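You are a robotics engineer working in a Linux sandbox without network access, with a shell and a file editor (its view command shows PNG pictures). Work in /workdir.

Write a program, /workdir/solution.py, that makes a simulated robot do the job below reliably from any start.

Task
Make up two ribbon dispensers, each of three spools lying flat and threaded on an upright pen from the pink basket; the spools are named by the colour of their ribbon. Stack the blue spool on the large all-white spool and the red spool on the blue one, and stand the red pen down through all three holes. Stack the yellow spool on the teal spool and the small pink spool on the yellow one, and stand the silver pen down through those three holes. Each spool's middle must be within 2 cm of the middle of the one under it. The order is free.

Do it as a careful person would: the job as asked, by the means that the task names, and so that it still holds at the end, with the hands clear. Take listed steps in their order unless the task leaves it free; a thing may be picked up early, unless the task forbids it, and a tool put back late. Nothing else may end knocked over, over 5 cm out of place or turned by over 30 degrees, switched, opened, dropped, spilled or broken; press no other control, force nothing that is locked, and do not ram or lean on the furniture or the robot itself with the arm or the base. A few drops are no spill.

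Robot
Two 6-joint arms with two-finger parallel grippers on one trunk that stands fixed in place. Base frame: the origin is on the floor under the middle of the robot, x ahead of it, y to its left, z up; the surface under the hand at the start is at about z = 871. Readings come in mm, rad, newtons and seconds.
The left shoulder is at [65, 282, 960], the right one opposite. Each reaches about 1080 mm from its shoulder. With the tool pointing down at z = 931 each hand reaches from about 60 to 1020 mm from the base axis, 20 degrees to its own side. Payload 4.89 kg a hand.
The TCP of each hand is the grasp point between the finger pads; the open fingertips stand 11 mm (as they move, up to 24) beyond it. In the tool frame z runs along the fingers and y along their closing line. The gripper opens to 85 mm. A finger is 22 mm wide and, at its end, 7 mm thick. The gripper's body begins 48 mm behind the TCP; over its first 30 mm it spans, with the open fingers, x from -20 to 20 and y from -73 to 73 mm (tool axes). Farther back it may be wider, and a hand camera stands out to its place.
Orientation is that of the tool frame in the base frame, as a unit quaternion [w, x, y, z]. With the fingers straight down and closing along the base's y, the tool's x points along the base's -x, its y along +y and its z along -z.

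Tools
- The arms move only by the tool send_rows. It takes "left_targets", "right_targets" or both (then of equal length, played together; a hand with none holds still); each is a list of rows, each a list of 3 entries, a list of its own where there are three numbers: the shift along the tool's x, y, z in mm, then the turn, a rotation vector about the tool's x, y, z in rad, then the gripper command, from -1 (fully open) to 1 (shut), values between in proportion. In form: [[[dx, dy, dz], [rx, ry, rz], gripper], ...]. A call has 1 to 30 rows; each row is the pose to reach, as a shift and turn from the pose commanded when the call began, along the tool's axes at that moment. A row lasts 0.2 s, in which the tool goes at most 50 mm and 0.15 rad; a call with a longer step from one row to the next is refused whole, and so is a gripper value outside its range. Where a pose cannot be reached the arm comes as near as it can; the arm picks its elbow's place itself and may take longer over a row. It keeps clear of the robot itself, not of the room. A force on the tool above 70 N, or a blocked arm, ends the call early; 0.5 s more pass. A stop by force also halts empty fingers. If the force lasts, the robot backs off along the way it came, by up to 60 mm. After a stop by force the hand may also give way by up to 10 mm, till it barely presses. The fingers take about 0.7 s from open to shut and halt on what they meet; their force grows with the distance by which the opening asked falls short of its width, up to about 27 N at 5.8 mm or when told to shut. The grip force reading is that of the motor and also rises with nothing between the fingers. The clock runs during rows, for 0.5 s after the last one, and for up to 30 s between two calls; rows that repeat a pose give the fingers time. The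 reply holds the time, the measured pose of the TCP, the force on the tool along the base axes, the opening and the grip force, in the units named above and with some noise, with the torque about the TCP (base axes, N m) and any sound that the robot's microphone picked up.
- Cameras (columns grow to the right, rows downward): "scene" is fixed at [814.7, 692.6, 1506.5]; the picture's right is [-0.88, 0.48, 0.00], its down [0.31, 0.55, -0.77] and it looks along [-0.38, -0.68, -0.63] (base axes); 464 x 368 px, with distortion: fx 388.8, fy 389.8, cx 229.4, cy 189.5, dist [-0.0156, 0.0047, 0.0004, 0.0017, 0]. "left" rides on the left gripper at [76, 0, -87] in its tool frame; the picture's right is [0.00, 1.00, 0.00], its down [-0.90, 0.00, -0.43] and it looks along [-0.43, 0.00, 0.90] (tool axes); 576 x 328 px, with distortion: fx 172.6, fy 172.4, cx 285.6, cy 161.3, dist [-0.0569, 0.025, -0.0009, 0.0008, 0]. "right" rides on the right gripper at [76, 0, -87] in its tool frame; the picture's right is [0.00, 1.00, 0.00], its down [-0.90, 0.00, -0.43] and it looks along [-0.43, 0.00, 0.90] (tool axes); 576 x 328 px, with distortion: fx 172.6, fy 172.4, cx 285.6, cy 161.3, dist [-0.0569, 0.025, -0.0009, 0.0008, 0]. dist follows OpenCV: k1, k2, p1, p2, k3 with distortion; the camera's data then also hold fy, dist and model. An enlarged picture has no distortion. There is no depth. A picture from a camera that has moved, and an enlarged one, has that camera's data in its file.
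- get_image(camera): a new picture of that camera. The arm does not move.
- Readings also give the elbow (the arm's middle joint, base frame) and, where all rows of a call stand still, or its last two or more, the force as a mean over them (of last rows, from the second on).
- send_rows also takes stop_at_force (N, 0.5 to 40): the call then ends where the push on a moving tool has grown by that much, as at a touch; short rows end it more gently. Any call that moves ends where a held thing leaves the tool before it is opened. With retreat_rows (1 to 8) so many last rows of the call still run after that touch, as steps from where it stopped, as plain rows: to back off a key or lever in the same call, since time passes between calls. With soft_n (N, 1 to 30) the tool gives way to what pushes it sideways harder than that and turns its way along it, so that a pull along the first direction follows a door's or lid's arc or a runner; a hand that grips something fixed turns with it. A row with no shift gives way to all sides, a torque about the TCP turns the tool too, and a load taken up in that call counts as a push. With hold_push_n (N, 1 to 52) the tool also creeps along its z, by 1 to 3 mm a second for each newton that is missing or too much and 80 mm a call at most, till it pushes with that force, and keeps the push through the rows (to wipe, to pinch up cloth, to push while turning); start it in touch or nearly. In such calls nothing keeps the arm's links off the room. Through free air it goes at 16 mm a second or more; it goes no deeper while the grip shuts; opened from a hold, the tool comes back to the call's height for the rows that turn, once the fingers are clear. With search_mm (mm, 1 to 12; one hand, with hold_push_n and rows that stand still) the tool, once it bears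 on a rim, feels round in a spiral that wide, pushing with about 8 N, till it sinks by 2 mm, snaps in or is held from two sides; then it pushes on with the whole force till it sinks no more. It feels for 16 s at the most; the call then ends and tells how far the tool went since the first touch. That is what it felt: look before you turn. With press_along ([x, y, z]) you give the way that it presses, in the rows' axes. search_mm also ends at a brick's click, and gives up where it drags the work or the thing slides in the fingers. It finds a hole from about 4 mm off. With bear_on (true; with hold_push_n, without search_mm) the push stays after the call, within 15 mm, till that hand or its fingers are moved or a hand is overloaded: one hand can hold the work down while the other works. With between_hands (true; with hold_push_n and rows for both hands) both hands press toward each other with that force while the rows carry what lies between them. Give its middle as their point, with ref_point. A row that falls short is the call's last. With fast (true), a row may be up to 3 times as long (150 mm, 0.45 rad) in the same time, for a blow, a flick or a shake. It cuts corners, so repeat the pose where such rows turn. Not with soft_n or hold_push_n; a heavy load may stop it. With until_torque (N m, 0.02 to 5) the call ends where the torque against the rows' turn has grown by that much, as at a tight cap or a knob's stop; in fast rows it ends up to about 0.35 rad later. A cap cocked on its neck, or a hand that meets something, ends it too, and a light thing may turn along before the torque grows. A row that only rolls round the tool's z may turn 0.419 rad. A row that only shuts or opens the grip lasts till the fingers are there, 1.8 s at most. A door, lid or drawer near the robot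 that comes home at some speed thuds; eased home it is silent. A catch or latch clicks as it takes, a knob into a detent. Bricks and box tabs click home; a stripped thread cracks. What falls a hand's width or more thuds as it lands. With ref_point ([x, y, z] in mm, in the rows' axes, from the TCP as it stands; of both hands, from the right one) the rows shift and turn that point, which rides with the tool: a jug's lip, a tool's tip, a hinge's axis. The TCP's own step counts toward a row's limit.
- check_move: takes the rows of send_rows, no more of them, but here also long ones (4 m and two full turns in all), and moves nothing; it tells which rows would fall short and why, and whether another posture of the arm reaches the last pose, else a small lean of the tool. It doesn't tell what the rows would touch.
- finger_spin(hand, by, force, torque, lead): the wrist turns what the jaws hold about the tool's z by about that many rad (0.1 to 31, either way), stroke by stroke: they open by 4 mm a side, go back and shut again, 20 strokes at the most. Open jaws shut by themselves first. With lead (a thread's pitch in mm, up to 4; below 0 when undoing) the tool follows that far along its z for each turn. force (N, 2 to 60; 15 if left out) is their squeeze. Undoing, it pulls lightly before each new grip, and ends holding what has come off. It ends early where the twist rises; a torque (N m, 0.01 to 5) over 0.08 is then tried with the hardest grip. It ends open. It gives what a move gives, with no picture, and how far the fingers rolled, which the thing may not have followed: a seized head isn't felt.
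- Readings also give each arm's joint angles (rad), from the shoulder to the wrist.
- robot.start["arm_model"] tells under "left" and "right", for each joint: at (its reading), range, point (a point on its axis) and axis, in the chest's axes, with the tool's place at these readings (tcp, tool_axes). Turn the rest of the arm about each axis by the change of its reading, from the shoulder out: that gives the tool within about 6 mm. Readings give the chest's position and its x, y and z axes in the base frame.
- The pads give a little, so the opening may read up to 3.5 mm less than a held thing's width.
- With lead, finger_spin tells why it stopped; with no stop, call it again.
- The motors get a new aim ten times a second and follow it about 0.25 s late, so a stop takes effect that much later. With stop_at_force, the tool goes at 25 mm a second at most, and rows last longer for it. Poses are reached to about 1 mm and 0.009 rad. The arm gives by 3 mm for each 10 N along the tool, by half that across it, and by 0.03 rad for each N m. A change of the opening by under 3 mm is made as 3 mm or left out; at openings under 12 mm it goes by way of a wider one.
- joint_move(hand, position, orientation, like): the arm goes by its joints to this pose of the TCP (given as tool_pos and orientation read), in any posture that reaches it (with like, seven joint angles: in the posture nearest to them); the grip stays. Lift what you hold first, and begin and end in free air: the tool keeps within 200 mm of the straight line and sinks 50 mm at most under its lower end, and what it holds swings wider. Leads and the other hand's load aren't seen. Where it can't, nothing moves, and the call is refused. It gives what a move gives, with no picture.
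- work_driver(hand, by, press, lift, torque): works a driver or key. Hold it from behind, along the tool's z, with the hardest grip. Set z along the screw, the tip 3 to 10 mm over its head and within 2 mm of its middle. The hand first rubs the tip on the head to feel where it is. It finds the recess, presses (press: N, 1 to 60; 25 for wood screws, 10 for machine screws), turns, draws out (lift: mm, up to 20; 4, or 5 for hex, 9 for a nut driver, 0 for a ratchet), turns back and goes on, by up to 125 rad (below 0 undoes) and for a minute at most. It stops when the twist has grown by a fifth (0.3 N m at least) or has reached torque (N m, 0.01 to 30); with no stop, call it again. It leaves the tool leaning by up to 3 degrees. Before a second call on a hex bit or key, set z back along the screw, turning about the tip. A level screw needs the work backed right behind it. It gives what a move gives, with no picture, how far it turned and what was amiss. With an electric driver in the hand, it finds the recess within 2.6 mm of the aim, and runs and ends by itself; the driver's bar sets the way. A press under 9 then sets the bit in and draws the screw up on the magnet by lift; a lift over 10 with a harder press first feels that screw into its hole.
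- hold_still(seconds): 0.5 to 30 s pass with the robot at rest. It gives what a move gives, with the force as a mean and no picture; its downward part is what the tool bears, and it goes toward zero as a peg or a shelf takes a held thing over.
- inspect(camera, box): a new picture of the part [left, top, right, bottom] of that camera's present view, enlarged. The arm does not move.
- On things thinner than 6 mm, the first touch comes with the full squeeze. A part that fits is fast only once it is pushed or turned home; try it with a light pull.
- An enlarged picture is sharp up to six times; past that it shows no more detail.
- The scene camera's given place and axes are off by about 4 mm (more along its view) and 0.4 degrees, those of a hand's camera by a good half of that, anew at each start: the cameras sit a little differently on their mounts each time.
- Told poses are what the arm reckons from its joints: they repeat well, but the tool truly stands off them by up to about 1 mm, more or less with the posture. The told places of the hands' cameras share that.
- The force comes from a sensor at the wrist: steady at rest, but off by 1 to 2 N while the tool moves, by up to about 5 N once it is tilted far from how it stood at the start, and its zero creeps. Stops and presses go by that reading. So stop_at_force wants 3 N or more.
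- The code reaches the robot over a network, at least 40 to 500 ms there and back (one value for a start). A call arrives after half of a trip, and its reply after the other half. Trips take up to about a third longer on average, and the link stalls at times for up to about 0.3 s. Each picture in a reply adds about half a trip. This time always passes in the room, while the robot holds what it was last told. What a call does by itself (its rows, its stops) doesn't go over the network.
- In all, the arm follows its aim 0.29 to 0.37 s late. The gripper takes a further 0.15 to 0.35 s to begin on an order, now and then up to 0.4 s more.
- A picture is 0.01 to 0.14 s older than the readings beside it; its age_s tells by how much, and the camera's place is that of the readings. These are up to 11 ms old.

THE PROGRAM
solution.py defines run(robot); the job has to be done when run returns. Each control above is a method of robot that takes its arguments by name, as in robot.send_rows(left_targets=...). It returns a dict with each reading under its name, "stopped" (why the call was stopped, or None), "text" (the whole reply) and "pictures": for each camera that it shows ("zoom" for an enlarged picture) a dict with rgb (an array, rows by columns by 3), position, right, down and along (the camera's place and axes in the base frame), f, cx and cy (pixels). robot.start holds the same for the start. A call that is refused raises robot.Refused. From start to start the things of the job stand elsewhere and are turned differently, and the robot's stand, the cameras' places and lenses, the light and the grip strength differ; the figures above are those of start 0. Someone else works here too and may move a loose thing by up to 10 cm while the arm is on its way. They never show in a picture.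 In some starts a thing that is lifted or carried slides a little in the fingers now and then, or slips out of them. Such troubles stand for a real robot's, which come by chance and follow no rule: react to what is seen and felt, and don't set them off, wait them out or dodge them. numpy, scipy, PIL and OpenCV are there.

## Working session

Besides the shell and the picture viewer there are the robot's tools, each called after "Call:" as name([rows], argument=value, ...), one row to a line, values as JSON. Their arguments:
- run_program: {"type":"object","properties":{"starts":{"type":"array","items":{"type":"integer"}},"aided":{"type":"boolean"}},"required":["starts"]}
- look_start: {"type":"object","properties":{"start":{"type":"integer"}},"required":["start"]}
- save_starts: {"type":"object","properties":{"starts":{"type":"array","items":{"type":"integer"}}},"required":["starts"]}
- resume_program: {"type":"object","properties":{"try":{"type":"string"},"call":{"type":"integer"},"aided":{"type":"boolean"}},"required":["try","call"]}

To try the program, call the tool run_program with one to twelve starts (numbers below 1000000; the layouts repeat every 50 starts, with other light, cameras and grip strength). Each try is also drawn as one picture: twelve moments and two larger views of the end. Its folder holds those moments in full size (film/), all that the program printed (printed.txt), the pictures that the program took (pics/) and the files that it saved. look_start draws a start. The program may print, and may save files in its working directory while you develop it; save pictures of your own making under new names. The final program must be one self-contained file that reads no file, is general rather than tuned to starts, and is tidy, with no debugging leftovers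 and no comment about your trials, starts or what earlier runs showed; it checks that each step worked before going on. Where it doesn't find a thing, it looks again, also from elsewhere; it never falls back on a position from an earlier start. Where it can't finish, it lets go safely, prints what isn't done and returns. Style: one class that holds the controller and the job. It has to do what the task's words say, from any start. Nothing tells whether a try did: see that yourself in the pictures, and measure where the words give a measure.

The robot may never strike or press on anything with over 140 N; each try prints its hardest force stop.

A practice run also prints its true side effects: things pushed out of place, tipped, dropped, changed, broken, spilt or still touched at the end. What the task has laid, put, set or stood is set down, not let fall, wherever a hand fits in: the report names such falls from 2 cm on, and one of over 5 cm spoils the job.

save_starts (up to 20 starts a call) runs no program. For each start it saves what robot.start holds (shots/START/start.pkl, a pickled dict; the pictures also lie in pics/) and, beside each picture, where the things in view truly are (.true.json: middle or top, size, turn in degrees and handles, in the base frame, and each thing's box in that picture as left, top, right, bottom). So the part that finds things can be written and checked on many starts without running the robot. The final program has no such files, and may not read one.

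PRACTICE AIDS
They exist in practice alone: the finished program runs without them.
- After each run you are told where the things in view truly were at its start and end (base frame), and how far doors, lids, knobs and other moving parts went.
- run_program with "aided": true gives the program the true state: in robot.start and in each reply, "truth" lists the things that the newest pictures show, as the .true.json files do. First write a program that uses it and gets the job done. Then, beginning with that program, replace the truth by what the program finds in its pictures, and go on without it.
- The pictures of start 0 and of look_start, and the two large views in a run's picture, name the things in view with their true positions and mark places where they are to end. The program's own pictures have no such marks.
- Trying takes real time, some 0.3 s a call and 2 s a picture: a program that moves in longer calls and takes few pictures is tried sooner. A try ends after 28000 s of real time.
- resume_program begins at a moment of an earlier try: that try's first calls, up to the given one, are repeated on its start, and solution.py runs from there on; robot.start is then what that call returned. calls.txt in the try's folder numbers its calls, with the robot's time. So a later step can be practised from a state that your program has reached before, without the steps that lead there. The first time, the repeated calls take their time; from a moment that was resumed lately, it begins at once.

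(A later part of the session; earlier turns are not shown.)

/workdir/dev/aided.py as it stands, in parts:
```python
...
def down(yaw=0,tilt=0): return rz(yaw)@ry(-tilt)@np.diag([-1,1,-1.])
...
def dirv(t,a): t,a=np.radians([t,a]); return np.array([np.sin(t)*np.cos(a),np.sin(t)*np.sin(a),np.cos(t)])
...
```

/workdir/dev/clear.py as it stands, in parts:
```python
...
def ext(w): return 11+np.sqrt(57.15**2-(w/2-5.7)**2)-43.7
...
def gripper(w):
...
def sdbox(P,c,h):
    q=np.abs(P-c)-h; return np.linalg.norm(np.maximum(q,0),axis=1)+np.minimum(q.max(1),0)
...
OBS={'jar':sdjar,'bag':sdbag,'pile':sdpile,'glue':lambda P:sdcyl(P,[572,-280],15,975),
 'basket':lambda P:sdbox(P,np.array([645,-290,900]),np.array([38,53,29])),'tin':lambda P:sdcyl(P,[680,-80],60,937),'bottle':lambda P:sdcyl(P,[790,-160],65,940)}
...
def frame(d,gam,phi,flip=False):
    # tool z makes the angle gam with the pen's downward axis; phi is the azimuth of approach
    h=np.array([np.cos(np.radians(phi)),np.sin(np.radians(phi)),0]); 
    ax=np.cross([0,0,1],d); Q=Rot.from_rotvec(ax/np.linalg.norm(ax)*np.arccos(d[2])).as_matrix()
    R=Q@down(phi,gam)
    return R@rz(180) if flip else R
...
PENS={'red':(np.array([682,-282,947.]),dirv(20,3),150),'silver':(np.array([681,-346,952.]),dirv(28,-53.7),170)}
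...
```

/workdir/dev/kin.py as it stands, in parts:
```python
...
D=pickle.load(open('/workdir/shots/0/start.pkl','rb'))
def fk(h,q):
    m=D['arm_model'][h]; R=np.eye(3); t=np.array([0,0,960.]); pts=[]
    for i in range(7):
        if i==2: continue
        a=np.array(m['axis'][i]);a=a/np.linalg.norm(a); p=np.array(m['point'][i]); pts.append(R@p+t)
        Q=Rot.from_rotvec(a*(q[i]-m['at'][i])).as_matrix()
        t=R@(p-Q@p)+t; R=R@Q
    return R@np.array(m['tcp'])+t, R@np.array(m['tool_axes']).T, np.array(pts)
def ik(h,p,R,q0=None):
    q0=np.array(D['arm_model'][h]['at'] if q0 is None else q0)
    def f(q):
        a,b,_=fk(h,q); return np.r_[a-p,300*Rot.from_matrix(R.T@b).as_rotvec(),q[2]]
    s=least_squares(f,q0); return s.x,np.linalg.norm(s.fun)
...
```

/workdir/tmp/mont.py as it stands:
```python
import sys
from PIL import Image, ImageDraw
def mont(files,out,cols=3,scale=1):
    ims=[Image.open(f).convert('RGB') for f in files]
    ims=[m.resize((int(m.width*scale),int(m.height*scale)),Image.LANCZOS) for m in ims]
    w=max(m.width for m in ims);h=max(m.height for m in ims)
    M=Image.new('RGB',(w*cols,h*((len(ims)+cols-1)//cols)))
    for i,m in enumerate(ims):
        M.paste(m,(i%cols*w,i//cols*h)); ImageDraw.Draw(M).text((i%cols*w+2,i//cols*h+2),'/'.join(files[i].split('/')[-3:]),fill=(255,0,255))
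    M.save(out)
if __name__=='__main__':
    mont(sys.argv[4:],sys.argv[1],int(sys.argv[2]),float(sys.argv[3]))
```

View /workdir/tmp/a.png

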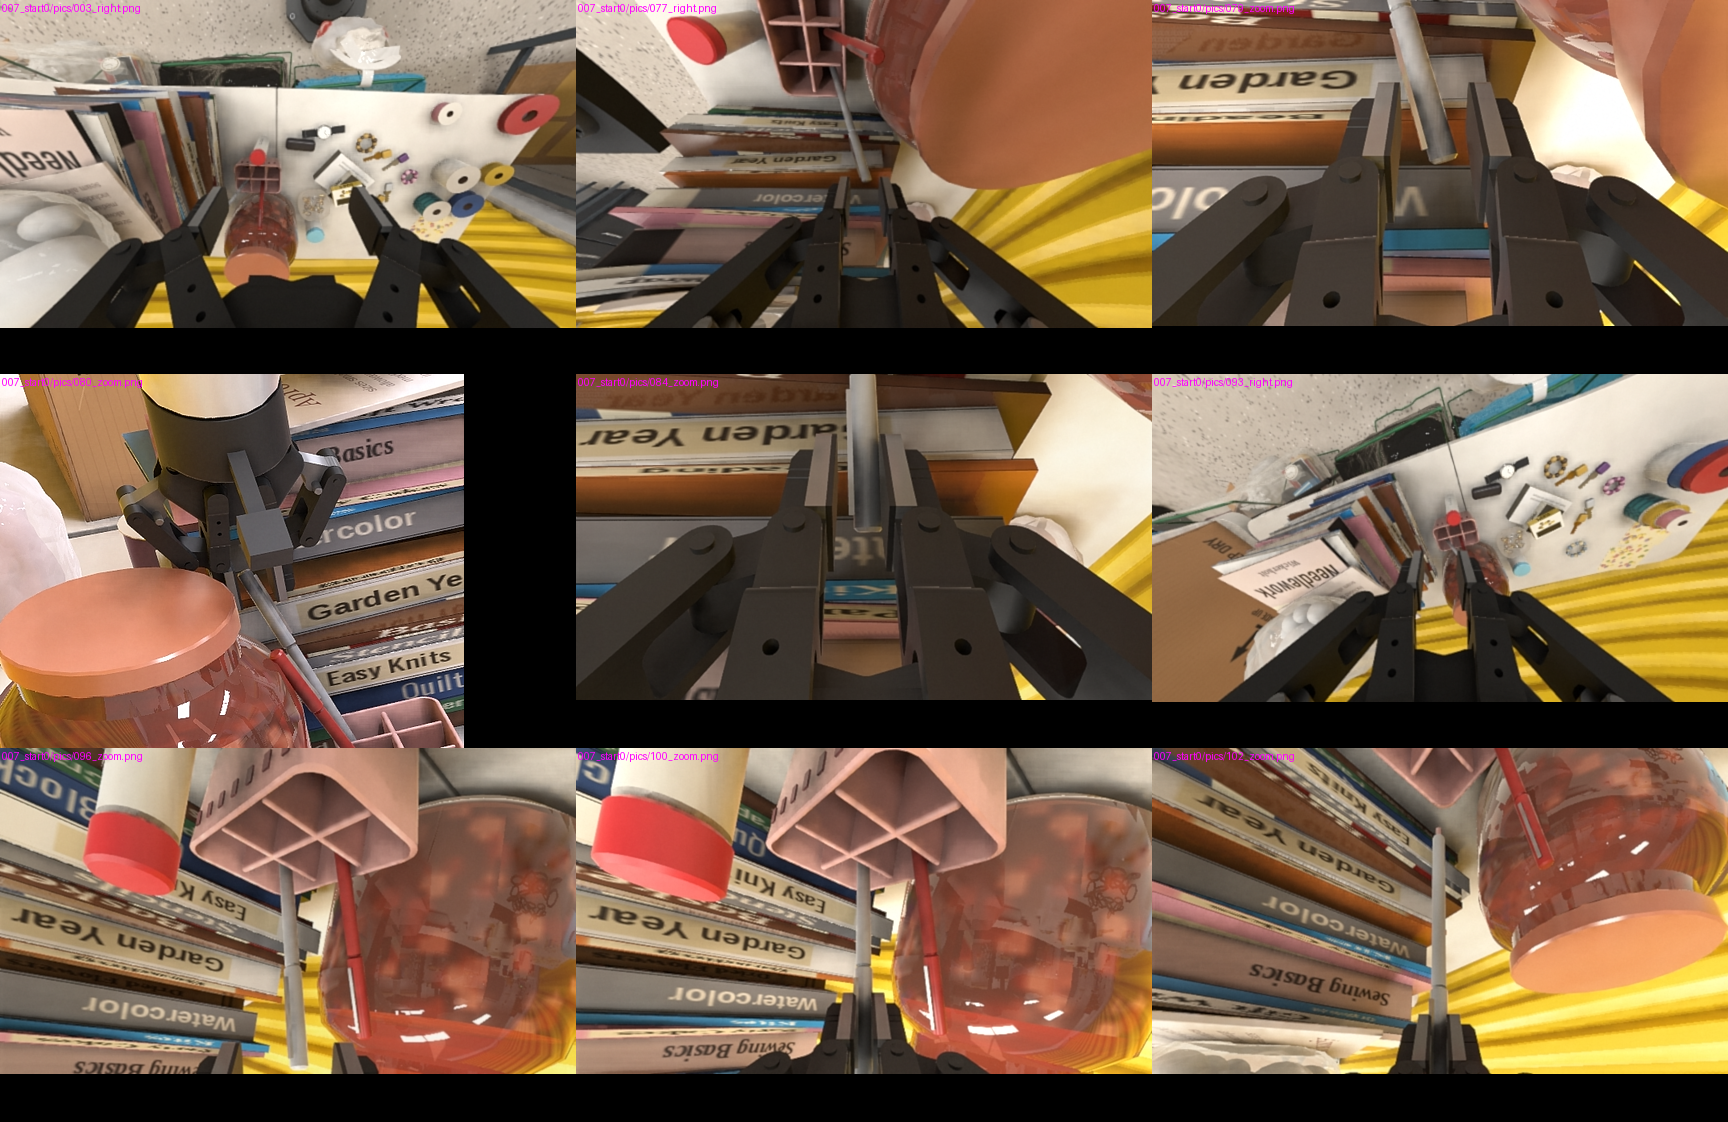

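View /workdir/tmp/b.png

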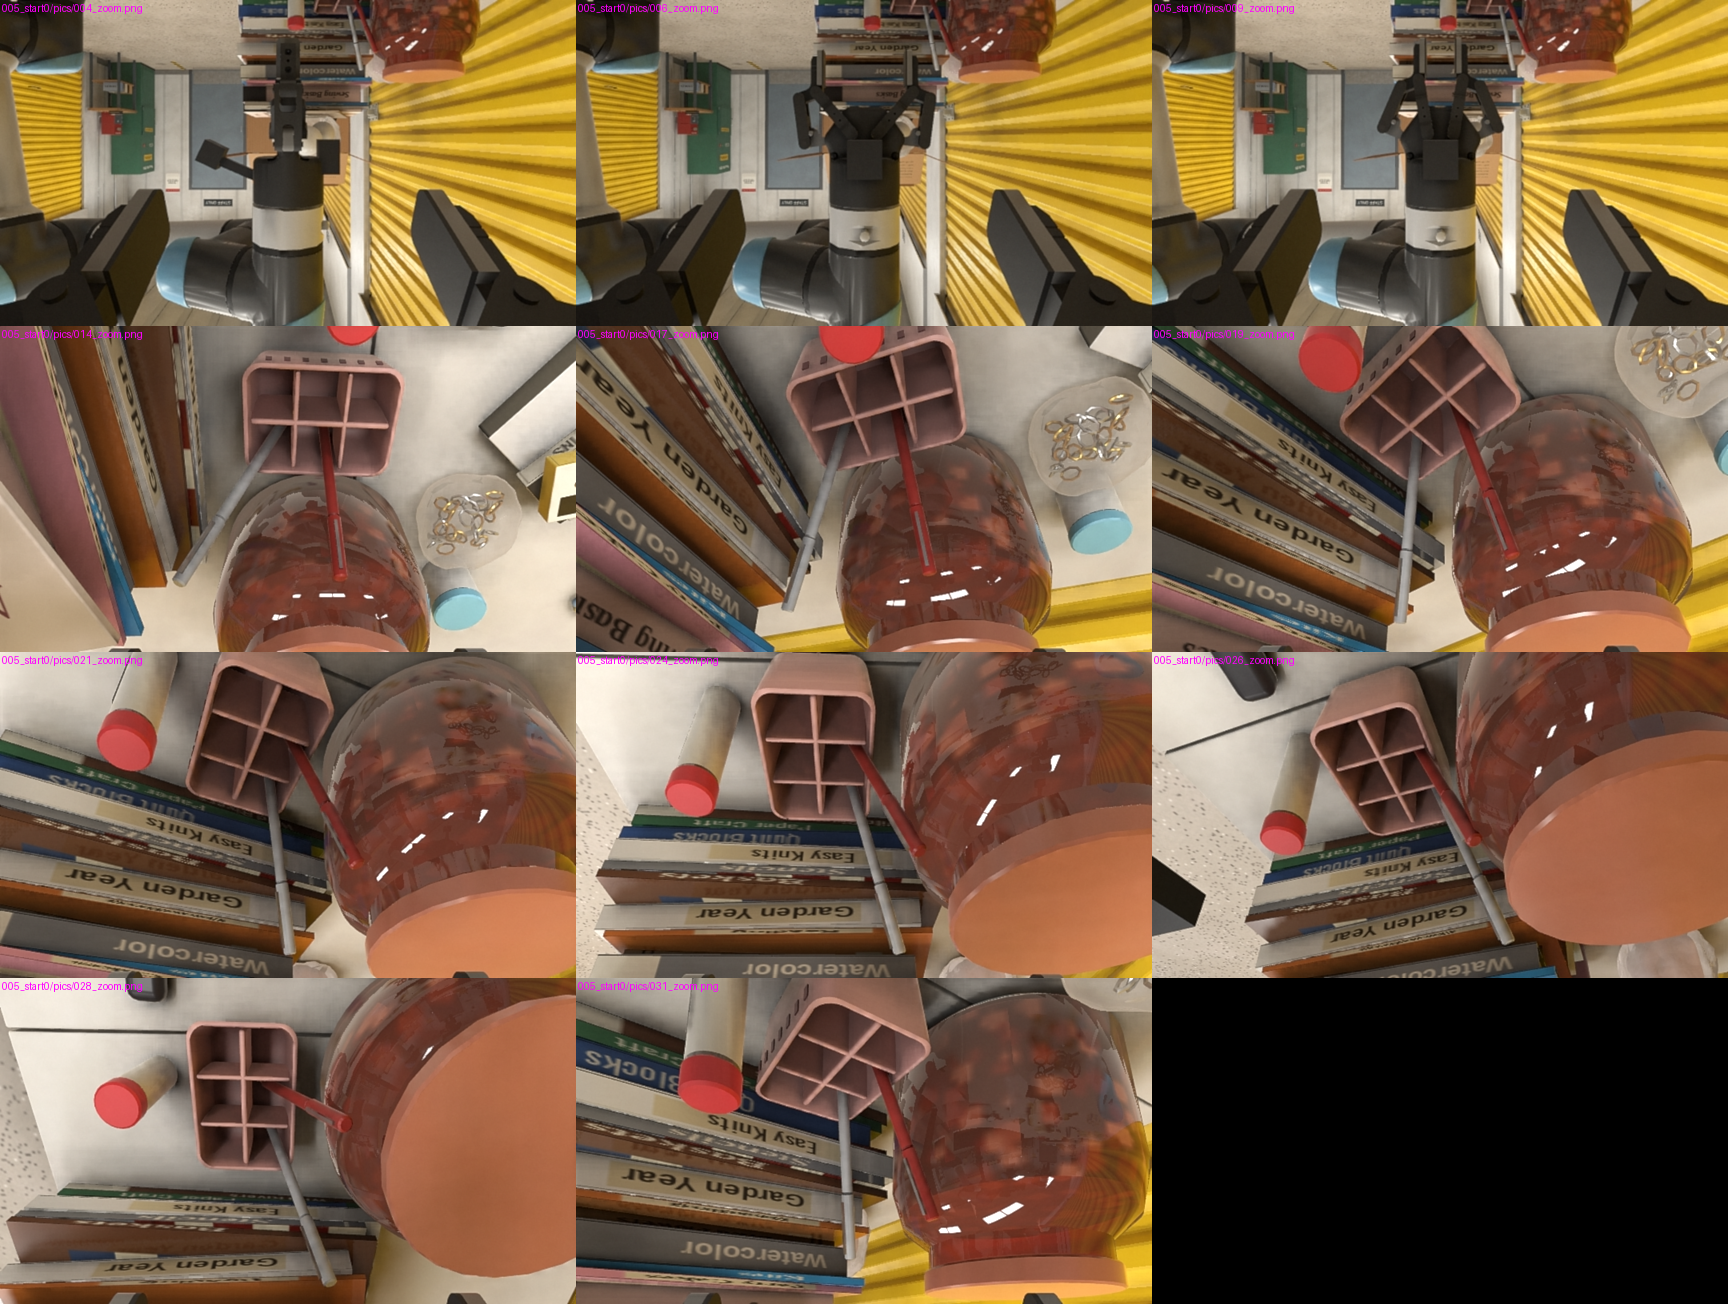

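```bash
cd /workdir; cat dev/clear2.py; cat dev/clear3.py; cat > dev/clear4.py <<'E'
import sys; sys.path.insert(0,'/workdir/dev')
from clear import *
OBS['bag']=lambda P:sdbox(P,np.array([600,-513,1162]),np.array([75,138,49]))
def seg(P,c,d,L):
    t=np.clip((P-c)@d,-L/2,L/2); return np.linalg.norm(P-c-t[:,None]*d,axis=1)-4.5
def clr(p,R,w,off,other):
    q0=np.array(D['arm_model']['left']['at']); q0[0]-=.8; q0[6]-=.3
    q,e=ik('left',p+off,R,q0); J=fk('left',q)[2]-off
    G=gripper(w); out={}
    ax4=(J[4]-J[3]);ax4/=np.linalg.norm(ax4); ax5=(J[5]-J[4]);ax5/=np.linalg.norm(ax5)
    arm=np.vstack([np.linspace(J[2],J[3],20),np.linspace(J[3]-ax4*25,J[4],8),np.linspace(J[4]-ax5*25,J[5],8)])
    O=dict(OBS)
    if other: O['pen']=lambda P:seg(P,*PENS[other])
    for k,f in O.items():
        out['pad-'+k]=f(G['pad']@R.T+p).min(); out['hand-'+k]=f(G['hand']@R.T+p).min(); out['arm-'+k]=f(arm).min()-45
    return out,q,e
if __name__=='__main__':
  for name,other,depth,s,gams,phis in (('silver',None,10,22,(55,65,75,85),(-30,-40,-50,-60)),('red','silver',5,20,(35,45,55,65,75),(3,-5,-12,-20)),('red','silver',9,65,(45,55,65,75),(3,-5,-12,-20))):
    c,d,L=PENS[name]
    for gam in gams:
      for phi in phis:
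        R=frame(d,gam,phi); g=np.radians(gam); w=20
        n=R[:,2]-d*(R[:,2]@d); n/=np.linalg.norm(n)
        top=c+d*L/2
        if name=='red':
            corner=top-d*s+n*depth; p=corner-R@[-11 if gam<90 else 11,0,ext(9)]
        else: p=top-d*s-R[:,2]*(ext(9)-depth)
        res=[clr(p,R,w,np.array(o),other) for o in ([100,-50,0],[0,50,0])]
        m={k:min(r[0][k] for r in res) for k in res[0][0]}
        print(name,s,gam,phi,[(k,round(v)) for k,v in sorted(m.items(),key=lambda x:x[1])[:4]],'elbow',round(res[0][1][3],2),'err',round(res[0][2]))
E
python3 dev/clear4.py
```

```text
from clear import *
import sys
name=sys.argv[1]
c,d,L=PENS[name]
G=gripper(16)
rows=[]
for gam in (0,10,20,30,40,50,60,70,80,90,100):
  for phi in range(-180,180,10):
    for flip in (0,1):
      for s in ((15,30,50) if name=='silver' else (12,20,30)):
        R=frame(d,gam,phi,flip); depth=10 if name=='silver' else 5
        top=c+d*L/2
        if name=='red':
            n=np.array([.94,.05,-.34]); 
            p=top-d*s-R[:,2]*ext(9)
            zz=R[:,2]-d*(R[:,2]@d)
            if gam>0:
                zz/=np.linalg.norm(zz); p=top-d*s+zz*depth-R@[(-11 if gam<90 else 11)*(-1 if flip else 1),0,ext(9)]
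        else: p=top-d*s-R[:,2]*(ext(9)-depth)
        if R[2,2]>0.05: continue
        P=G['pad'][::3]@R.T+p;H=G['hand'][::2]@R.T+p
        pm=min(f(P).min() for f in OBS.values())
        if pm<-1.5: continue
        hm=min(f(H).min() for f in OBS.values())
        if hm<3: continue
        res=[clearance(p,R,16,np.array(o)) for o in ([0,-50,0],[100,50,0],[0,50,0])]
        m={k:min(r[0][k] for r in res) for k in res[0][0]}
        am=min(v for k,v in m.items() if k.startswith('arm'))
        if am>0: print(name,'gam',gam,'phi',phi,'flip',flip,'s',s,'pad %.0f hand %.0f arm %.0f'%(pm,hm,am),'tool z',R[:,2],'err',round(max(r[2] for r in res)),flush=True)
from clear import *
import sys
c,d,L=PENS['silver'];top=c+d*L/2
G=gripper(18)
flip=int(sys.argv[1])
for gam in (10,20,30,40,50,60,70,80,90):
  for phi in range(-180,180,10):
        R=frame(d,gam,phi,flip)
        if R[2,2]>0.05: continue
        g=np.radians(gam)
        # pen top 14 mm inside the pad, entering through the middle of the fingertip
        p=top-d*(12 if gam<50 else 14)-R[:,2]*(ext(9)-(0 if gam<50 else 8))
        P=G['pad'][::3]@R.T+p;H=G['hand'][::2]@R.T+p
        pm=min((f(P).min(),k) for k,f in OBS.items())
        if pm[0]<2: continue
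        hm=min((f(H).min(),k) for k,f in OBS.items())
        if hm[0]<2: continue
        res=[clearance(p,R,18,np.array(o)) for o in ([0,-50,0],[100,50,0],[0,50,0],[100,-50,0])]
        m={k:min(r[0][k] for r in res) for k in res[0][0]}
        am=min(v for k,v in m.items() if k.startswith('arm'))
        if am>0: print('gam',gam,'phi',phi,'flip',flip,'pad %.0f %s hand %.0f %s arm %.0f'%(*pm,*hm,am),'tool z',R[:,2],'y',R[:,1],'err',round(max(r[2] for r in res)),flush=True)
silver 22 55 -30 [('hand-bag', -16), ('hand-pile', -9), ('pad-pile', 4), ('pad-jar', 21)] elbow -0.0 err 103
silver 22 55 -40 [('hand-bag', -9), ('hand-pile', -4), ('pad-pile', 5), ('hand-jar', 16)] elbow -0.0 err 97
silver 22 55 -50 [('hand-bag', 1), ('hand-pile', 4), ('pad-pile', 6), ('hand-jar', 8)] elbow -0.0 err 95
silver 22 55 -60 [('hand-jar', -3), ('pad-pile', 8), ('hand-bag', 10), ('hand-pile', 11)] elbow -0.0 err 98
silver 22 65 -30 [('hand-bag', -11), ('hand-pile', -7), ('pad-pile', 4), ('pad-jar', 20)] elbow -0.0 err 78
silver 22 65 -40 [('hand-bag', -2), ('hand-pile', 2), ('pad-pile', 5), ('hand-jar', 18)] elbow -0.0 err 70
silver 22 65 -50 [('hand-bag', 5), ('pad-pile', 7), ('hand-jar', 8), ('hand-pile', 9)] elbow -0.0 err 68
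silver 22 65 -60 [('hand-jar', -3), ('pad-pile', 8), ('hand-bag', 15), ('hand-pile', 16)] elbow -0.0 err 70
silver 22 75 -30 [('hand-pile', -3), ('hand-bag', 0), ('pad-pile', 4), ('pad-jar', 20)] elbow -0.0 err 56
silver 22 75 -40 [('pad-pile', 5), ('hand-pile', 6), ('hand-bag', 9), ('pad-jar', 18)] elbow -0.0 err 47
silver 22 75 -50 [('pad-pile', 7), ('hand-jar', 9), ('hand-pile', 14), ('pad-jar', 17)] elbow -0.0 err 44
silver 22 75 -60 [('hand-jar', -3), ('pad-pile', 8), ('pad-jar', 17), ('hand-pile', 22)] elbow -0.0 err 47
silver 22 85 -30 [('hand-glue', 1), ('hand-pile', 2), ('pad-pile', 4), ('hand-bag', 14)] elbow -0.0 err 40
silver 22 85 -40 [('hand-glue', 4), ('pad-pile', 6), ('hand-pile', 10), ('hand-jar', 17)] elbow -0.0 err 30
silver 22 85 -50 [('pad-pile', 7), ('hand-jar', 8), ('hand-glue', 15), ('pad-jar', 17)] elbow -0.0 err 26
silver 22 85 -60 [('hand-jar', -2), ('pad-pile', 9), ('pad-jar', 17), ('hand-pile', 27)] elbow -0.0 err 29
red 20 35 3 [('pad-jar', 1), ('hand-jar', 20), ('hand-bag', 38), ('arm-bag', 46)] elbow -0.0 err 95
red 20 35 -5 [('pad-jar', 1), ('hand-jar', 20), ('hand-bag', 40), ('pad-pen', 53)] elbow -0.0 err 83
red 20 35 -12 [('pad-jar', 0), ('hand-jar', 20), ('hand-bag', 44), ('pad-pen', 55)] elbow -0.0 err 74
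red 20 35 -20 [('pad-jar', -2), ('hand-jar', 18), ('hand-bag', 51), ('pad-pen', 56)] elbow -0.0 err 65
red 20 45 3 [('pad-jar', 1), ('hand-jar', 27), ('hand-bag', 38), ('pad-pen', 49)] elbow -0.0 err 73
red 20 45 -5 [('pad-jar', 1), ('hand-jar', 28), ('hand-bag', 43), ('pad-pen', 51)] elbow -0.0 err 58
red 20 45 -12 [('pad-jar', 0), ('hand-jar', 27), ('hand-bag', 48), ('pad-pen', 54)] elbow -0.0 err 47
red 20 45 -20 [('pad-jar', -2), ('hand-jar', 26), ('pad-pen', 56), ('pad-basket', 57)] elbow -0.0 err 36
red 20 55 3 [('pad-jar', 1), ('hand-jar', 35), ('hand-bag', 43), ('hand-glue', 47)] elbow -0.0 err 53
red 20 55 -5 [('pad-jar', 2), ('hand-jar', 35), ('hand-glue', 47), ('hand-bag', 48)] elbow -0.0 err 36
red 20 55 -12 [('pad-jar', 0), ('hand-jar', 34), ('hand-glue', 48), ('pad-pen', 52)] elbow -0.0 err 23
red 20 55 -20 [('pad-jar', -2), ('hand-jar', 31), ('hand-glue', 51), ('pad-basket', 54)] elbow -0.0 err 10
red 20 65 3 [('pad-jar', 1), ('hand-glue', 21), ('arm-bag', 35), ('hand-jar', 38)] elbow -0.0 err 37
red 20 65 -5 [('pad-jar', 2), ('hand-glue', 21), ('hand-jar', 38), ('pad-pen', 48)] elbow -0.0 err 18
red 20 65 -12 [('pad-jar', 0), ('hand-glue', 23), ('hand-jar', 37), ('pad-pen', 50)] elbow -0.0 err 3
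red 20 65 -20 [('pad-jar', -2), ('hand-glue', 30), ('hand-jar', 34), ('pad-basket', 52)] elbow 0.36 err 0
red 20 75 3 [('hand-glue', 0), ('pad-jar', 1), ('arm-bag', 30), ('hand-jar', 40)] elbow -0.0 err 27
red 20 75 -5 [('hand-glue', 0), ('pad-jar', 2), ('arm-bag', 35), ('hand-jar', 41)] elbow -0.0 err 7
red 20 75 -12 [('pad-jar', 0), ('hand-glue', 3), ('hand-jar', 39), ('arm-bag', 46)] elbow 0.32 err 0
red 20 75 -20 [('pad-jar', -2), ('hand-glue', 15), ('hand-jar', 37), ('pad-basket', 50)] elbow 0.53 err 0
red 65 45 3 [('pad-jar', 8), ('pad-basket', 15), ('hand-jar', 22), ('pad-pen', 31)] elbow -0.0 err 59
red 65 45 -5 [('pad-jar', 8), ('pad-basket', 14), ('hand-jar', 22), ('hand-glue', 31)] elbow -0.0 err 45
red 65 45 -12 [('pad-jar', 7), ('pad-basket', 14), ('hand-jar', 21), ('hand-glue', 32)] elbow -0.0 err 34
red 65 45 -20 [('pad-jar', 4), ('pad-basket', 13), ('hand-jar', 18), ('pad-pen', 37)] elbow -0.0 err 23
red 65 55 3 [('pad-jar', 8), ('pad-basket', 12), ('hand-glue', 13), ('hand-jar', 28)] elbow -0.0 err 41
red 65 55 -5 [('pad-jar', 8), ('pad-basket', 11), ('hand-glue', 13), ('hand-jar', 28)] elbow -0.0 err 24
red 65 55 -12 [('pad-jar', 7), ('pad-basket', 10), ('hand-glue', 15), ('hand-jar', 27)] elbow -0.0 err 10
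red 65 55 -20 [('pad-jar', 4), ('pad-basket', 9), ('hand-glue', 23), ('hand-jar', 24)] elbow 0.17 err 0
red 65 65 3 [('hand-glue', 0), ('pad-jar', 8), ('pad-basket', 9), ('arm-bag', 23)] elbow -0.0 err 26
red 65 65 -5 [('hand-glue', 0), ('pad-basket', 8), ('pad-jar', 8), ('pad-pen', 30)] elbow -0.0 err 7
red 65 65 -12 [('hand-glue', 1), ('pad-jar', 7), ('pad-basket', 7), ('hand-basket', 30)] elbow 0.3 err 0
red 65 65 -20 [('pad-jar', 4), ('pad-basket', 7), ('hand-glue', 13), ('hand-basket', 28)] elbow 0.5 err 0
red 65 75 3 [('hand-glue', -4), ('pad-basket', 6), ('pad-jar', 8), ('arm-glue', 18)] elbow -0.0 err 17
red 65 75 -5 [('hand-glue', -4), ('pad-basket', 6), ('pad-jar', 8), ('arm-glue', 18)] elbow 0.17 err 0
red 65 75 -12 [('hand-glue', -1), ('pad-basket', 5), ('pad-jar', 7), ('hand-basket', 21)] elbow 0.45 err 0
red 65 75 -20 [('pad-jar', 5), ('pad-basket', 5), ('hand-glue', 11), ('hand-basket', 19)] elbow 0.61 err 0
```

```bash
cd /workdir; cat tmp/tab2.py; python3 tmp/tab2.py | head -40; cat > tmp/t.py <<'E'
import sys; sys.path.insert(0,'/workdir/dev')
from clear4 import *
def swing(a,b):
    c=np.cross(a,b); n=np.linalg.norm(c)
    return np.eye(3) if n<1e-9 else Rot.from_rotvec(c/n*np.arctan2(n,a@b)).as_matrix()
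Z=np.array([0,0,1.])
for name,cell,Ln in (('silver',np.array([663,-323,902.]),170),('red',np.array([664,-290,902.]),150)):
  for gam in (45,55,65):
   for az in (-40,-50):
    d=dirv(20,90); top=cell+d*(Ln-28)
    R=swing(Z,d)@down(az,gam); p=top-d*24-R[:,2]*(ext(9)-13)
    Q=swing(d,Z); p2=cell+Q@(p-cell); R2=Q@R
    out=[]
    for pp,RR in((p,R),(p2,R2),(p2+Z*65,R2)):
        m,q,e=clr(pp,RR,20,np.array([100,-50,0]),None); out.append((round(q[3],2),round(e),[(k,round(v)) for k,v in sorted(m.items(),key=lambda x:x[1])[:1]]))
    print(name,gam,az,out)
E
python3 tmp/t.py
```

```text
import json,pickle,glob,numpy as np
names={(48,24):'pink',(62,20):'yel',(72,45):'teal',(76,50):'white',(84,14):'red',(84,20):'blue'}
allth={}
for s in range(30):
    d=pickle.load(open(f'shots/{s}/start.pkl','rb'))
    th={}
    for c in ('scene','left','right'):
        for t in json.load(open(f'shots/{s}/pics/000_{c}.true.json'))['things']:
            th[(t['name'],tuple(t['centre']))]=t
    pens=[t for t in th.values() if t['name']=='pen']
    p=[t for t in pens if t['size'][2]==150]
    off=np.array(p[0]['centre'])-[682,-282,947] if p else None
    sp={names.get((t['size'][0],t['size'][2]),str(t['size'])):np.array(t['centre']) for t in th.values() if t['name']=='ribbon spool'}
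    print(s,off,[(t['centre'],t['tilt'],t['yaw']) for t in pens])
    print('      ',' '.join(f'{n}{v[:2].astype(int)}' for n,v in sorted(sp.items())))
    if off is not None:
      for t in th.values():
        if t['name'] not in('pen','ribbon spool'): allth.setdefault((t['name'],tuple(t['size'])),set()).add((tuple(np.array(t['centre'])-off),t['yaw']))
    R={n:k[0]/2 for k,n in names.items()}
    g=sorted((round(np.linalg.norm(sp[a][:2]-sp[b][:2])-R[a]-R[b]),a,b) for a in sp for b in sp if a<b)
    print('      ',g[:4])
for k,v in allth.items(): print(k,[(tuple(int(x) for x in a),b) for a,b in v])
0 [0. 0. 0.] [([681.0, -346.0, 952.0], 28, -98.0), ([682.0, -282.0, 947.0], 20, -91.0)]
       blue[760 290] pink[502 127] red[511 305] teal[757 180] white[653 199] yel[659 320]
       [(32, 'blue', 'teal'), (32, 'blue', 'yel'), (32, 'teal', 'white'), (52, 'white', 'yel')]
1 [100.   0.   0.] [([781.0, -346.0, 952.0], 28, -98.0), ([782.0, -282.0, 947.0], 20, -91.0)]
       blue[851 258] pink[613  80] red[620 280] teal[870 160] white[679 179] yel[761 212]
       [(19, 'white', 'yel'), (22, 'blue', 'teal'), (28, 'blue', 'yel'), (37, 'red', 'white')]
2 [  0. -50.   0.] [([681.0, -396.0, 952.0], 28, -98.0), ([682.0, -332.0, 947.0], 20, -91.0)]
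       blue[760 240] pink[554 106] red[515 258] teal[770 110] white[630 140] yel[625 276]
       [(21, 'pink', 'white'), (38, 'red', 'yel'), (52, 'blue', 'teal'), (67, 'blue', 'yel')]
3 [100.   0.   0.] [([781.0, -346.0, 952.0], 28, -98.0), ([782.0, -282.0, 947.0], 20, -91.0)]
       blue[860 268] pink[609 124] red[615 295] teal[877 142] white[730 190] yel[748 304]
       [(45, 'blue', 'yel'), (46, 'white', 'yel'), (49, 'blue', 'teal'), (60, 'red', 'yel')]
4 [ 0. 50.  0.] [([681.0, -296.0, 952.0], 28, -98.0), ([682.0, -232.0, 947.0], 20, -91.0)]
       blue[740 351] pink[516 101] red[513 314] teal[785 196] white[630 240] yel[608 371]
       [(38, 'red', 'yel'), (58, 'red', 'white'), (61, 'blue', 'yel'), (64, 'white', 'yel')]
5 [100.   0.   0.] [([781.0, -346.0, 952.0], 28, -98.0), ([782.0, -282.0, 947.0], 20, -91.0)]
       blue[845 285] pink[653 107] red[615 208] teal[870 160] white[730 190] yel[737 286]
       [(27, 'white', 'yel'), (35, 'blue', 'yel'), (36, 'red', 'white'), (42, 'pink', 'red')]
6 [100.  50.   0.] [([781.0, -296.0, 952.0], 28, -98.0), ([782.0, -232.0, 947.0], 20, -91.0)]
       blue[864 360] pink[625 190] red[616 359] teal[870 210] white[730 240] yel[741 339]
       [(31, 'white', 'yel'), (52, 'blue', 'yel'), (54, 'pink', 'white'), (54, 'red', 'yel')]
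7 [50. 50.  0.] [([731.0, -296.0, 952.0], 28, -98.0), ([732.0, -232.0, 947.0], 20, -91.0)]
       blue[810 304] pink[563 172] red[575 307] teal[846 187] white[680 240] yel[688 379]
       [(44, 'blue', 'teal'), (45, 'red', 'white'), (61, 'red', 'yel'), (65, 'blue', 'white')]
8 [ 50. -50.   0.] [([731.0, -396.0, 952.0], 28, -98.0), ([732.0, -332.0, 947.0], 20, -91.0)]
       blue[814 228] pink[570  71] red[567 257] teal[820 110] white[680 140] yel[675 276]
       [(37, 'red', 'yel'), (40, 'blue', 'teal'), (67, 'white', 'yel'), (68, 'pink', 'white')]
9 [50. 50.  0.] [([731.0, -296.0, 952.0], 28, -98.0), ([732.0, -232.0, 947.0], 20, -91.0)]
       blue[810 340] pink[564 131] red[570 330] teal[807 218] white[686 266] yel[715 370]
       [(27, 'blue', 'yel'), (39, 'white', 'yel'), (44, 'blue', 'teal'), (52, 'red', 'white')]
10 [100.   0.   0.] [([781.0, -346.0, 952.0], 28, -98.0), ([782.0, -282.0, 947.0], 20, -91.0)]
       blue[860 290] pink[628  91] red[630 304] teal[889 151] white[754 200] yel[741 319]
       [(39, 'red', 'yel'), (49, 'blue', 'yel'), (51, 'white', 'yel'), (59, 'blue', 'white')]
11 [50.  0.  0.] [([731.0, -346.0, 952.0], 28, -98.0), ([732.0, -282.0, 947.0], 20, -91.0)]
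       blue[810 290] pink[587  67] red[570 280] teal[820 160] white[667 204] yel[705 330]
       [(39, 'blue', 'yel'), (43, 'red', 'white'), (52, 'blue', 'teal'), (63, 'white', 'yel')]
12 [50.  0.  0.] [([731.0, -346.0, 952.0], 28, -98.0), ([732.0, -282.0, 947.0], 20, -91.0)]
       blue[806 282] pink[600 155] red[570 280] teal[840 146] white[680 190] yel[665 290]
       [(23, 'red', 'yel'), (25, 'pink', 'white'), (32, 'white', 'yel'), (62, 'blue', 'teal')]
13 [50.  0.  0.] [([731.0, -346.0, 952.0], 28, -98.0), ([732.0, -282.0, 947.0], 20, -91.0)]
silver 45 -40 [(np.float64(0.78), 0, [('pad-jar', 23)]), (np.float64(-0.0), 2, [('pad-jar', 30)]), (np.float64(-0.0), 16, [('hand-bag', 24)])]
silver 45 -50 [(np.float64(-0.0), 58, [('pad-jar', 22)]), (np.float64(0.06), 0, [('pad-jar', 30)]), (np.float64(-0.0), 13, [('hand-bag', 30)])]
silver 55 -40 [(np.float64(0.83), 0, [('pad-jar', 24)]), (np.float64(0.45), 0, [('pad-jar', 31)]), (np.float64(0.28), 0, [('hand-bag', 28)])]
silver 55 -50 [(np.float64(0.82), 0, [('pad-jar', 23)]), (np.float64(0.48), 0, [('pad-jar', 30)]), (np.float64(0.33), 0, [('hand-bag', 35)])]
silver 65 -40 [(np.float64(0.82), 0, [('pad-jar', 25)]), (np.float64(0.57), 0, [('hand-glue', 16)]), (np.float64(0.49), 0, [('hand-bag', 31)])]
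silver 65 -50 [(np.float64(0.79), 0, [('pad-jar', 23)]), (np.float64(0.6), 0, [('hand-glue', 29)]), (np.float64(0.53), 0, [('pad-bag', 37)])]
red 45 -40 [(np.float64(0.91), 0, [('pad-jar', 20)]), (np.float64(0.5), 0, [('pad-jar', 18)]), (np.float64(0.33), 0, [('pad-jar', 35)])]
red 45 -50 [(np.float64(0.9), 0, [('pad-jar', 20)]), (np.float64(0.53), 0, [('pad-jar', 18)]), (np.float64(0.36), 0, [('pad-jar', 34)])]
red 55 -40 [(np.float64(-0.0), 10, [('pad-jar', 21)]), (np.float64(0.69), 0, [('pad-jar', 19)]), (np.float64(0.6), 0, [('pad-jar', 35)])]
red 55 -50 [(np.float64(0.93), 0, [('pad-jar', 21)]), (np.float64(0.71), 0, [('pad-jar', 19)]), (np.float64(0.62), 0, [('pad-jar', 34)])]
red 65 -40 [(np.float64(0.92), 0, [('pad-jar', 23)]), (np.float64(0.77), 0, [('pad-jar', 21)]), (np.float64(0.72), 0, [('pad-jar', 36)])]
red 65 -50 [(np.float64(0.9), 0, [('pad-jar', 22)]), (np.float64(0.79), 0, [('pad-jar', 19)]), (np.float64(0.74), 0, [('pad-jar', 35)])]Exception ignored on flushing sys.stdout:
BrokenPipeError: [Errno 32] Broken pipe
```

```bash
cd /workdir; cat > tmp/t.py <<'E'
import pickle,numpy as np
for tag,c,st,r in pickle.load(open('runs/007_start0/out.pkl','rb')):
    for t in r.get('truth') or []:
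        if 'foam' in t['name']: print(round(st['time_s'],1),tag,c,t['centre'],t['yaw'],t['tilt'])
E
python3 tmp/t.py; python3 tmp/mont.py tmp/a.png 3 1 runs/007_start0/film/{05,06,07}*.png runs/007_start0/pics/{094,106}_zoom.png runs/007_start0/pics/150_scene.png
```

```text
1.8  left [600.0, -513.0, 1162.0] -90.0 0
1.8  right [600.0, -513.0, 1162.0] -90.0 0
6.1 pre left [600.0, -513.0, 1162.0] -90.0 0
70.0 pre left [600.0, -513.0, 1162.0] -90.0 0
77.1 held left [600.0, -513.0, 1162.0] -90.0 0
115.1 releaned right [610.0, -526.0, 1162.0] -64.0 0
115.1  scene [610.0, -526.0, 1162.0] -64.0 0
128.6 lifted left [610.0, -526.0, 1162.0] -64.0 0
134.3 hover left [610.0, -526.0, 1162.0] -64.0 0
134.3  scene [610.0, -526.0, 1162.0] -64.0 0
146.7 done left [610.0, -526.0, 1162.0] -64.0 0
162.9 releaned right [610.0, -526.0, 1162.0] -64.0 0
162.9  scene [610.0, -526.0, 1162.0] -64.0 0
181.4 hover left [610.0, -526.0, 1162.0] -64.0 0
181.4  scene [610.0, -526.0, 1162.0] -64.0 0
193.8 done left [610.0, -526.0, 1162.0] -64.0 0
193.8  scene [610.0, -526.0, 1162.0] -64.0 0
193.8  left [610.0, -526.0, 1162.0] -64.0 0
```

View /workdir/tmp/a.png

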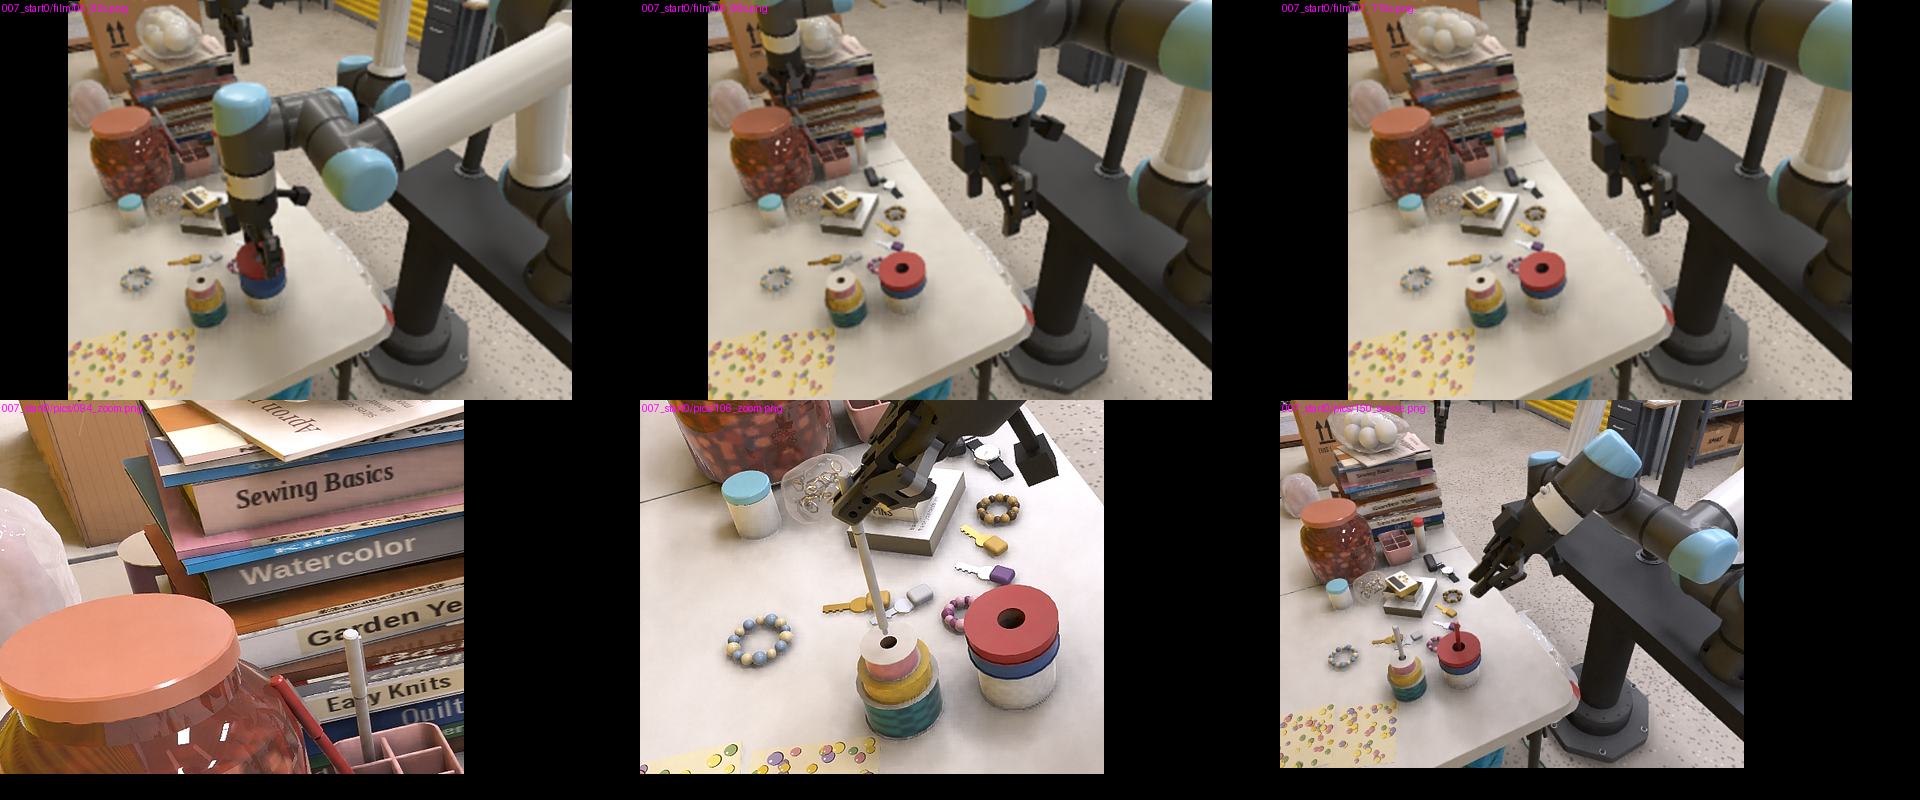

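```bash
cd /workdir; cat > tmp/t.py <<'E'
import sys; sys.path.insert(0,'/workdir/dev')
from kin import *
for h in('left','right'):
    m=D['arm_model'][h]
    for i in range(7): print(h,i,m['at'][i],m['range'][i],m['point'][i],m['axis'][i])
    print(m['tcp'],m['tool_axes'])
    print(fk(h,m['at'])[2])
E
python3 tmp/t.py
```

```text
left 0 -0.03944 [-2.96706, 2.96706] [60.0, 420.0, 0.0] [0.0, 0.0, -1.0]
left 1 0.1398 [-1.65806, 1.95477] [65.5, 282.1, 0.0] [-0.0395, 0.9992, 0.0]
left 2 0.0 [0.0, 0.0] [65.5, 282.1, 0.0] [0.0, 0.0, 0.0]
left 3 1.42785 [0.03491, 2.86234] [119.5, 415.3, 420.9] [-0.0395, 0.9992, 0.0]
left 4 1.56835 [-1.15192, 4.76475] [511.2, 430.8, 422.1] [0.0395, -0.9992, 0.0]
left 5 1.57115 [-2.96706, 2.96706] [516.2, 303.9, 422.1] [0.9992, 0.0395, 0.0006]
left 6 -0.03718 [-3.05433, 3.05433] [616.2, 307.9, 322.1] [-0.0006, -0.0004, 1.0]
[616.3, 308.0, 180.1] [[-1.0, -0.0023, -0.0006], [-0.0023, 1.0, 0.0004], [0.0006, 0.0004, -1.0]]
[[  60.   420.   960. ]
 [  65.5  282.1  960. ]
 [ 119.5  415.3 1380.9]
 [ 511.2  430.8 1382.1]
 [ 516.2  303.9 1382.1]
 [ 616.2  307.9 1282.1]]
right 0 0.1302 [-2.96706, 2.96706] [60.0, -420.0, 0.0] [0.0, 0.0, 1.0]
right 1 -0.03718 [-1.65806, 1.95477] [42.1, -283.2, 0.0] [-0.1299, 0.9915, 0.0]
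right 2 0.0 [0.0, 0.0] [42.1, -283.2, 0.0] [0.0, 0.0, 0.0]
right 3 1.51495 [0.03491, 2.86234] [43.4, -415.1, 424.7] [-0.1299, 0.9915, 0.0]
right 4 1.47847 [-1.15192, 4.76475] [430.4, -364.4, 461.1] [0.1299, -0.9915, 0.0]
right 5 1.57184 [-2.96706, 2.96706] [413.9, -238.5, 461.1] [-0.9915, -0.1299, -0.0007]
right 6 0.12985 [-3.05433, 3.05433] [513.2, -225.6, 361.2] [0.0008, -0.0009, -1.0]
[513.3, -225.7, 219.1] [[-1.0, -0.0004, -0.0008], [-0.0004, 1.0, -0.0009], [0.0008, -0.0009, -1.0]]
[[  60.  -420.   960. ]
 [  42.1 -283.2  960. ]
 [  43.4 -415.1 1384.7]
 [ 430.4 -364.4 1421.1]
 [ 413.9 -238.5 1421.1]
 [ 513.2 -225.6 1321.2]]
```

```bash
cd /workdir; cat > dev/geo.py <<'E'
import sys; sys.path.insert(0,'/workdir/dev')
from clear import *
from scipy.ndimage import map_coordinates
import os
Z=np.array([0,0,1.])
OBS['bag']=lambda P:sdbox(P,np.array([600,-513,1162]),np.array([75,138,49]))
def unit(v): return np.array(v,float)/np.linalg.norm(v)
def swing(a,b):
    c=np.cross(a,b); n=np.linalg.norm(c)
    return np.eye(3) if n<1e-9 else Rot.from_rotvec(c/n*np.arctan2(n,a@b)).as_matrix()
def arm(h,p,R):
    s=1 if h=='right' else -1; b=np.array([60,-420*s,960.]); z=R[:,2]; W=p-242*z-b
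    r=np.hypot(*W[:2]); a=np.arctan2(W[1],W[0])-s*np.arcsin(134/r)
    f=np.array([np.cos(a),np.sin(a),0]); n=s*np.array([-np.sin(a),np.cos(a),0])
    u=unit(np.cross(n,z))*-s          # wrist 1 -> wrist 2
    W1=W-100*u; E=W1-127*n; d=np.hypot(E@f,E[2]); ce=(425**2+d*d-392**2)/(2*425*d)
    th=np.arctan2(E[2],E@f)+np.arccos(min(1,ce)); el=425*(np.cos(th)*f+np.sin(th)*Z)+7*n
    P=np.vstack([np.linspace(el,E,25),np.linspace(E-20*n,W1,12),np.linspace(W1-10*u,W+10*u,10),np.linspace(W-20*z,W+90*z,8)])+b
    return P,d,np.arccos(z@n)
def seg(P,c,d,L):
    t=np.clip((P-c)@d,-L/2,L/2); return np.linalg.norm(P-c-t[:,None]*d,axis=1)-4.5
GR={}
def clr(h,p,R,w,pens=(),offs=([0,-50,0],[100,50,0],[0,50,0],[100,-50,0])):
    if w not in GR: G=gripper(w); GR[w]={'pad':G['pad'][::2],'hand':G['hand']}
    G=GR[w]; out={}; O=dict(OBS)
    for i,x in enumerate(pens): O['pen%d'%i]=lambda P,x=x:seg(P,*x)
    A=[arm(h,p+np.array(o),R) for o in offs]; AP=np.vstack([a[0]-o for a,o in zip(A,offs)])
    PP=G['pad']@R.T+p; HP=G['hand']@R.T+p; HP=HP[HP[:,2]<1260]
    for k,f in O.items():
        if k in('tin','bottle') and min(PP[:,2].min(),HP[:,2].min())>970: continue
        out['pad-'+k]=f(PP).min(); out['hand-'+k]=f(HP).min() if k!='jar' else (f(HP[HP[:,2]<1090]).min() if (HP[:,2]<1090).any() else 30)
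        if k in('bag','pile'): out['arm-'+k]=f(AP).min()-41
    out['reach']=815-max(a[1] for a in A)
    return out
def show(m,n=4): return ' '.join(f'{k}:{v:.0f}' for k,v in sorted(m.items(),key=lambda x:x[1])[:n])
if __name__=='__main__':
    for h in('left','right'):
        p,R,J=fk(h,D['arm_model'][h]['at']); P=arm(h,p,R)[0]; print(P[[0,24,36]],J[2:5])
    c,d,L=PENS['silver']; top=c+d*L/2; R=down(-90,20); p=top-d*16-R[:,2]*ext(9)+R[:,2]*3
    for dx in(0,-20,-41): print(dx,show(clr('right',p+[dx,0,0],R,14)))
    p=p+[-41,0,0]; piv=np.array([663,-323,902.])
    for a in range(0,41,5):
        Q=Rot.from_euler('x',-a,degrees=True).as_matrix(); print(a,show(clr('right',piv+Q@(p-piv),Q@R,9)))
E
python3 dev/geo.py
```

```text
[[ 119.52  415.35 1380.84]
 [ 511.21  430.85 1382.04]
 [ 516.23  303.95 1382.04]] [[ 119.5  415.3 1380.9]
 [ 511.2  430.8 1382.1]
 [ 516.2  303.9 1382.1]]
[[  43.45 -415.11 1384.71]
 [ 430.45 -364.4  1421.03]
 [ 413.95 -238.47 1421.03]] [[  43.4 -415.1 1384.7]
 [ 430.4 -364.4 1421.1]
 [ 413.9 -238.5 1421.1]]
0 hand-jar:1 arm-bag:6 hand-bag:8 pad-pile:16
-20 hand-bag:-11 arm-bag:6 hand-jar:11 pad-pile:16
-41 hand-bag:-11 arm-bag:6 pad-pile:16 hand-jar:25
0 hand-bag:-11 arm-bag:6 pad-pile:16 hand-jar:25
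5 arm-bag:2 hand-bag:9 hand-jar:20 pad-pile:27
10 arm-bag:-2 hand-jar:16 hand-bag:30 pad-pile:38
15 arm-bag:3 hand-jar:13 pad-jar:44 pad-pile:49
20 hand-jar:11 arm-bag:17 pad-jar:41 pad-pile:60
25 hand-jar:13 arm-bag:36 pad-jar:38 pad-pile:71
30 hand-jar:16 pad-jar:35 arm-bag:50 hand-glue:69
35 hand-jar:20 pad-jar:34 arm-bag:62 hand-glue:67
40 hand-jar:24 pad-jar:33 reach:61 hand-glue:66
```

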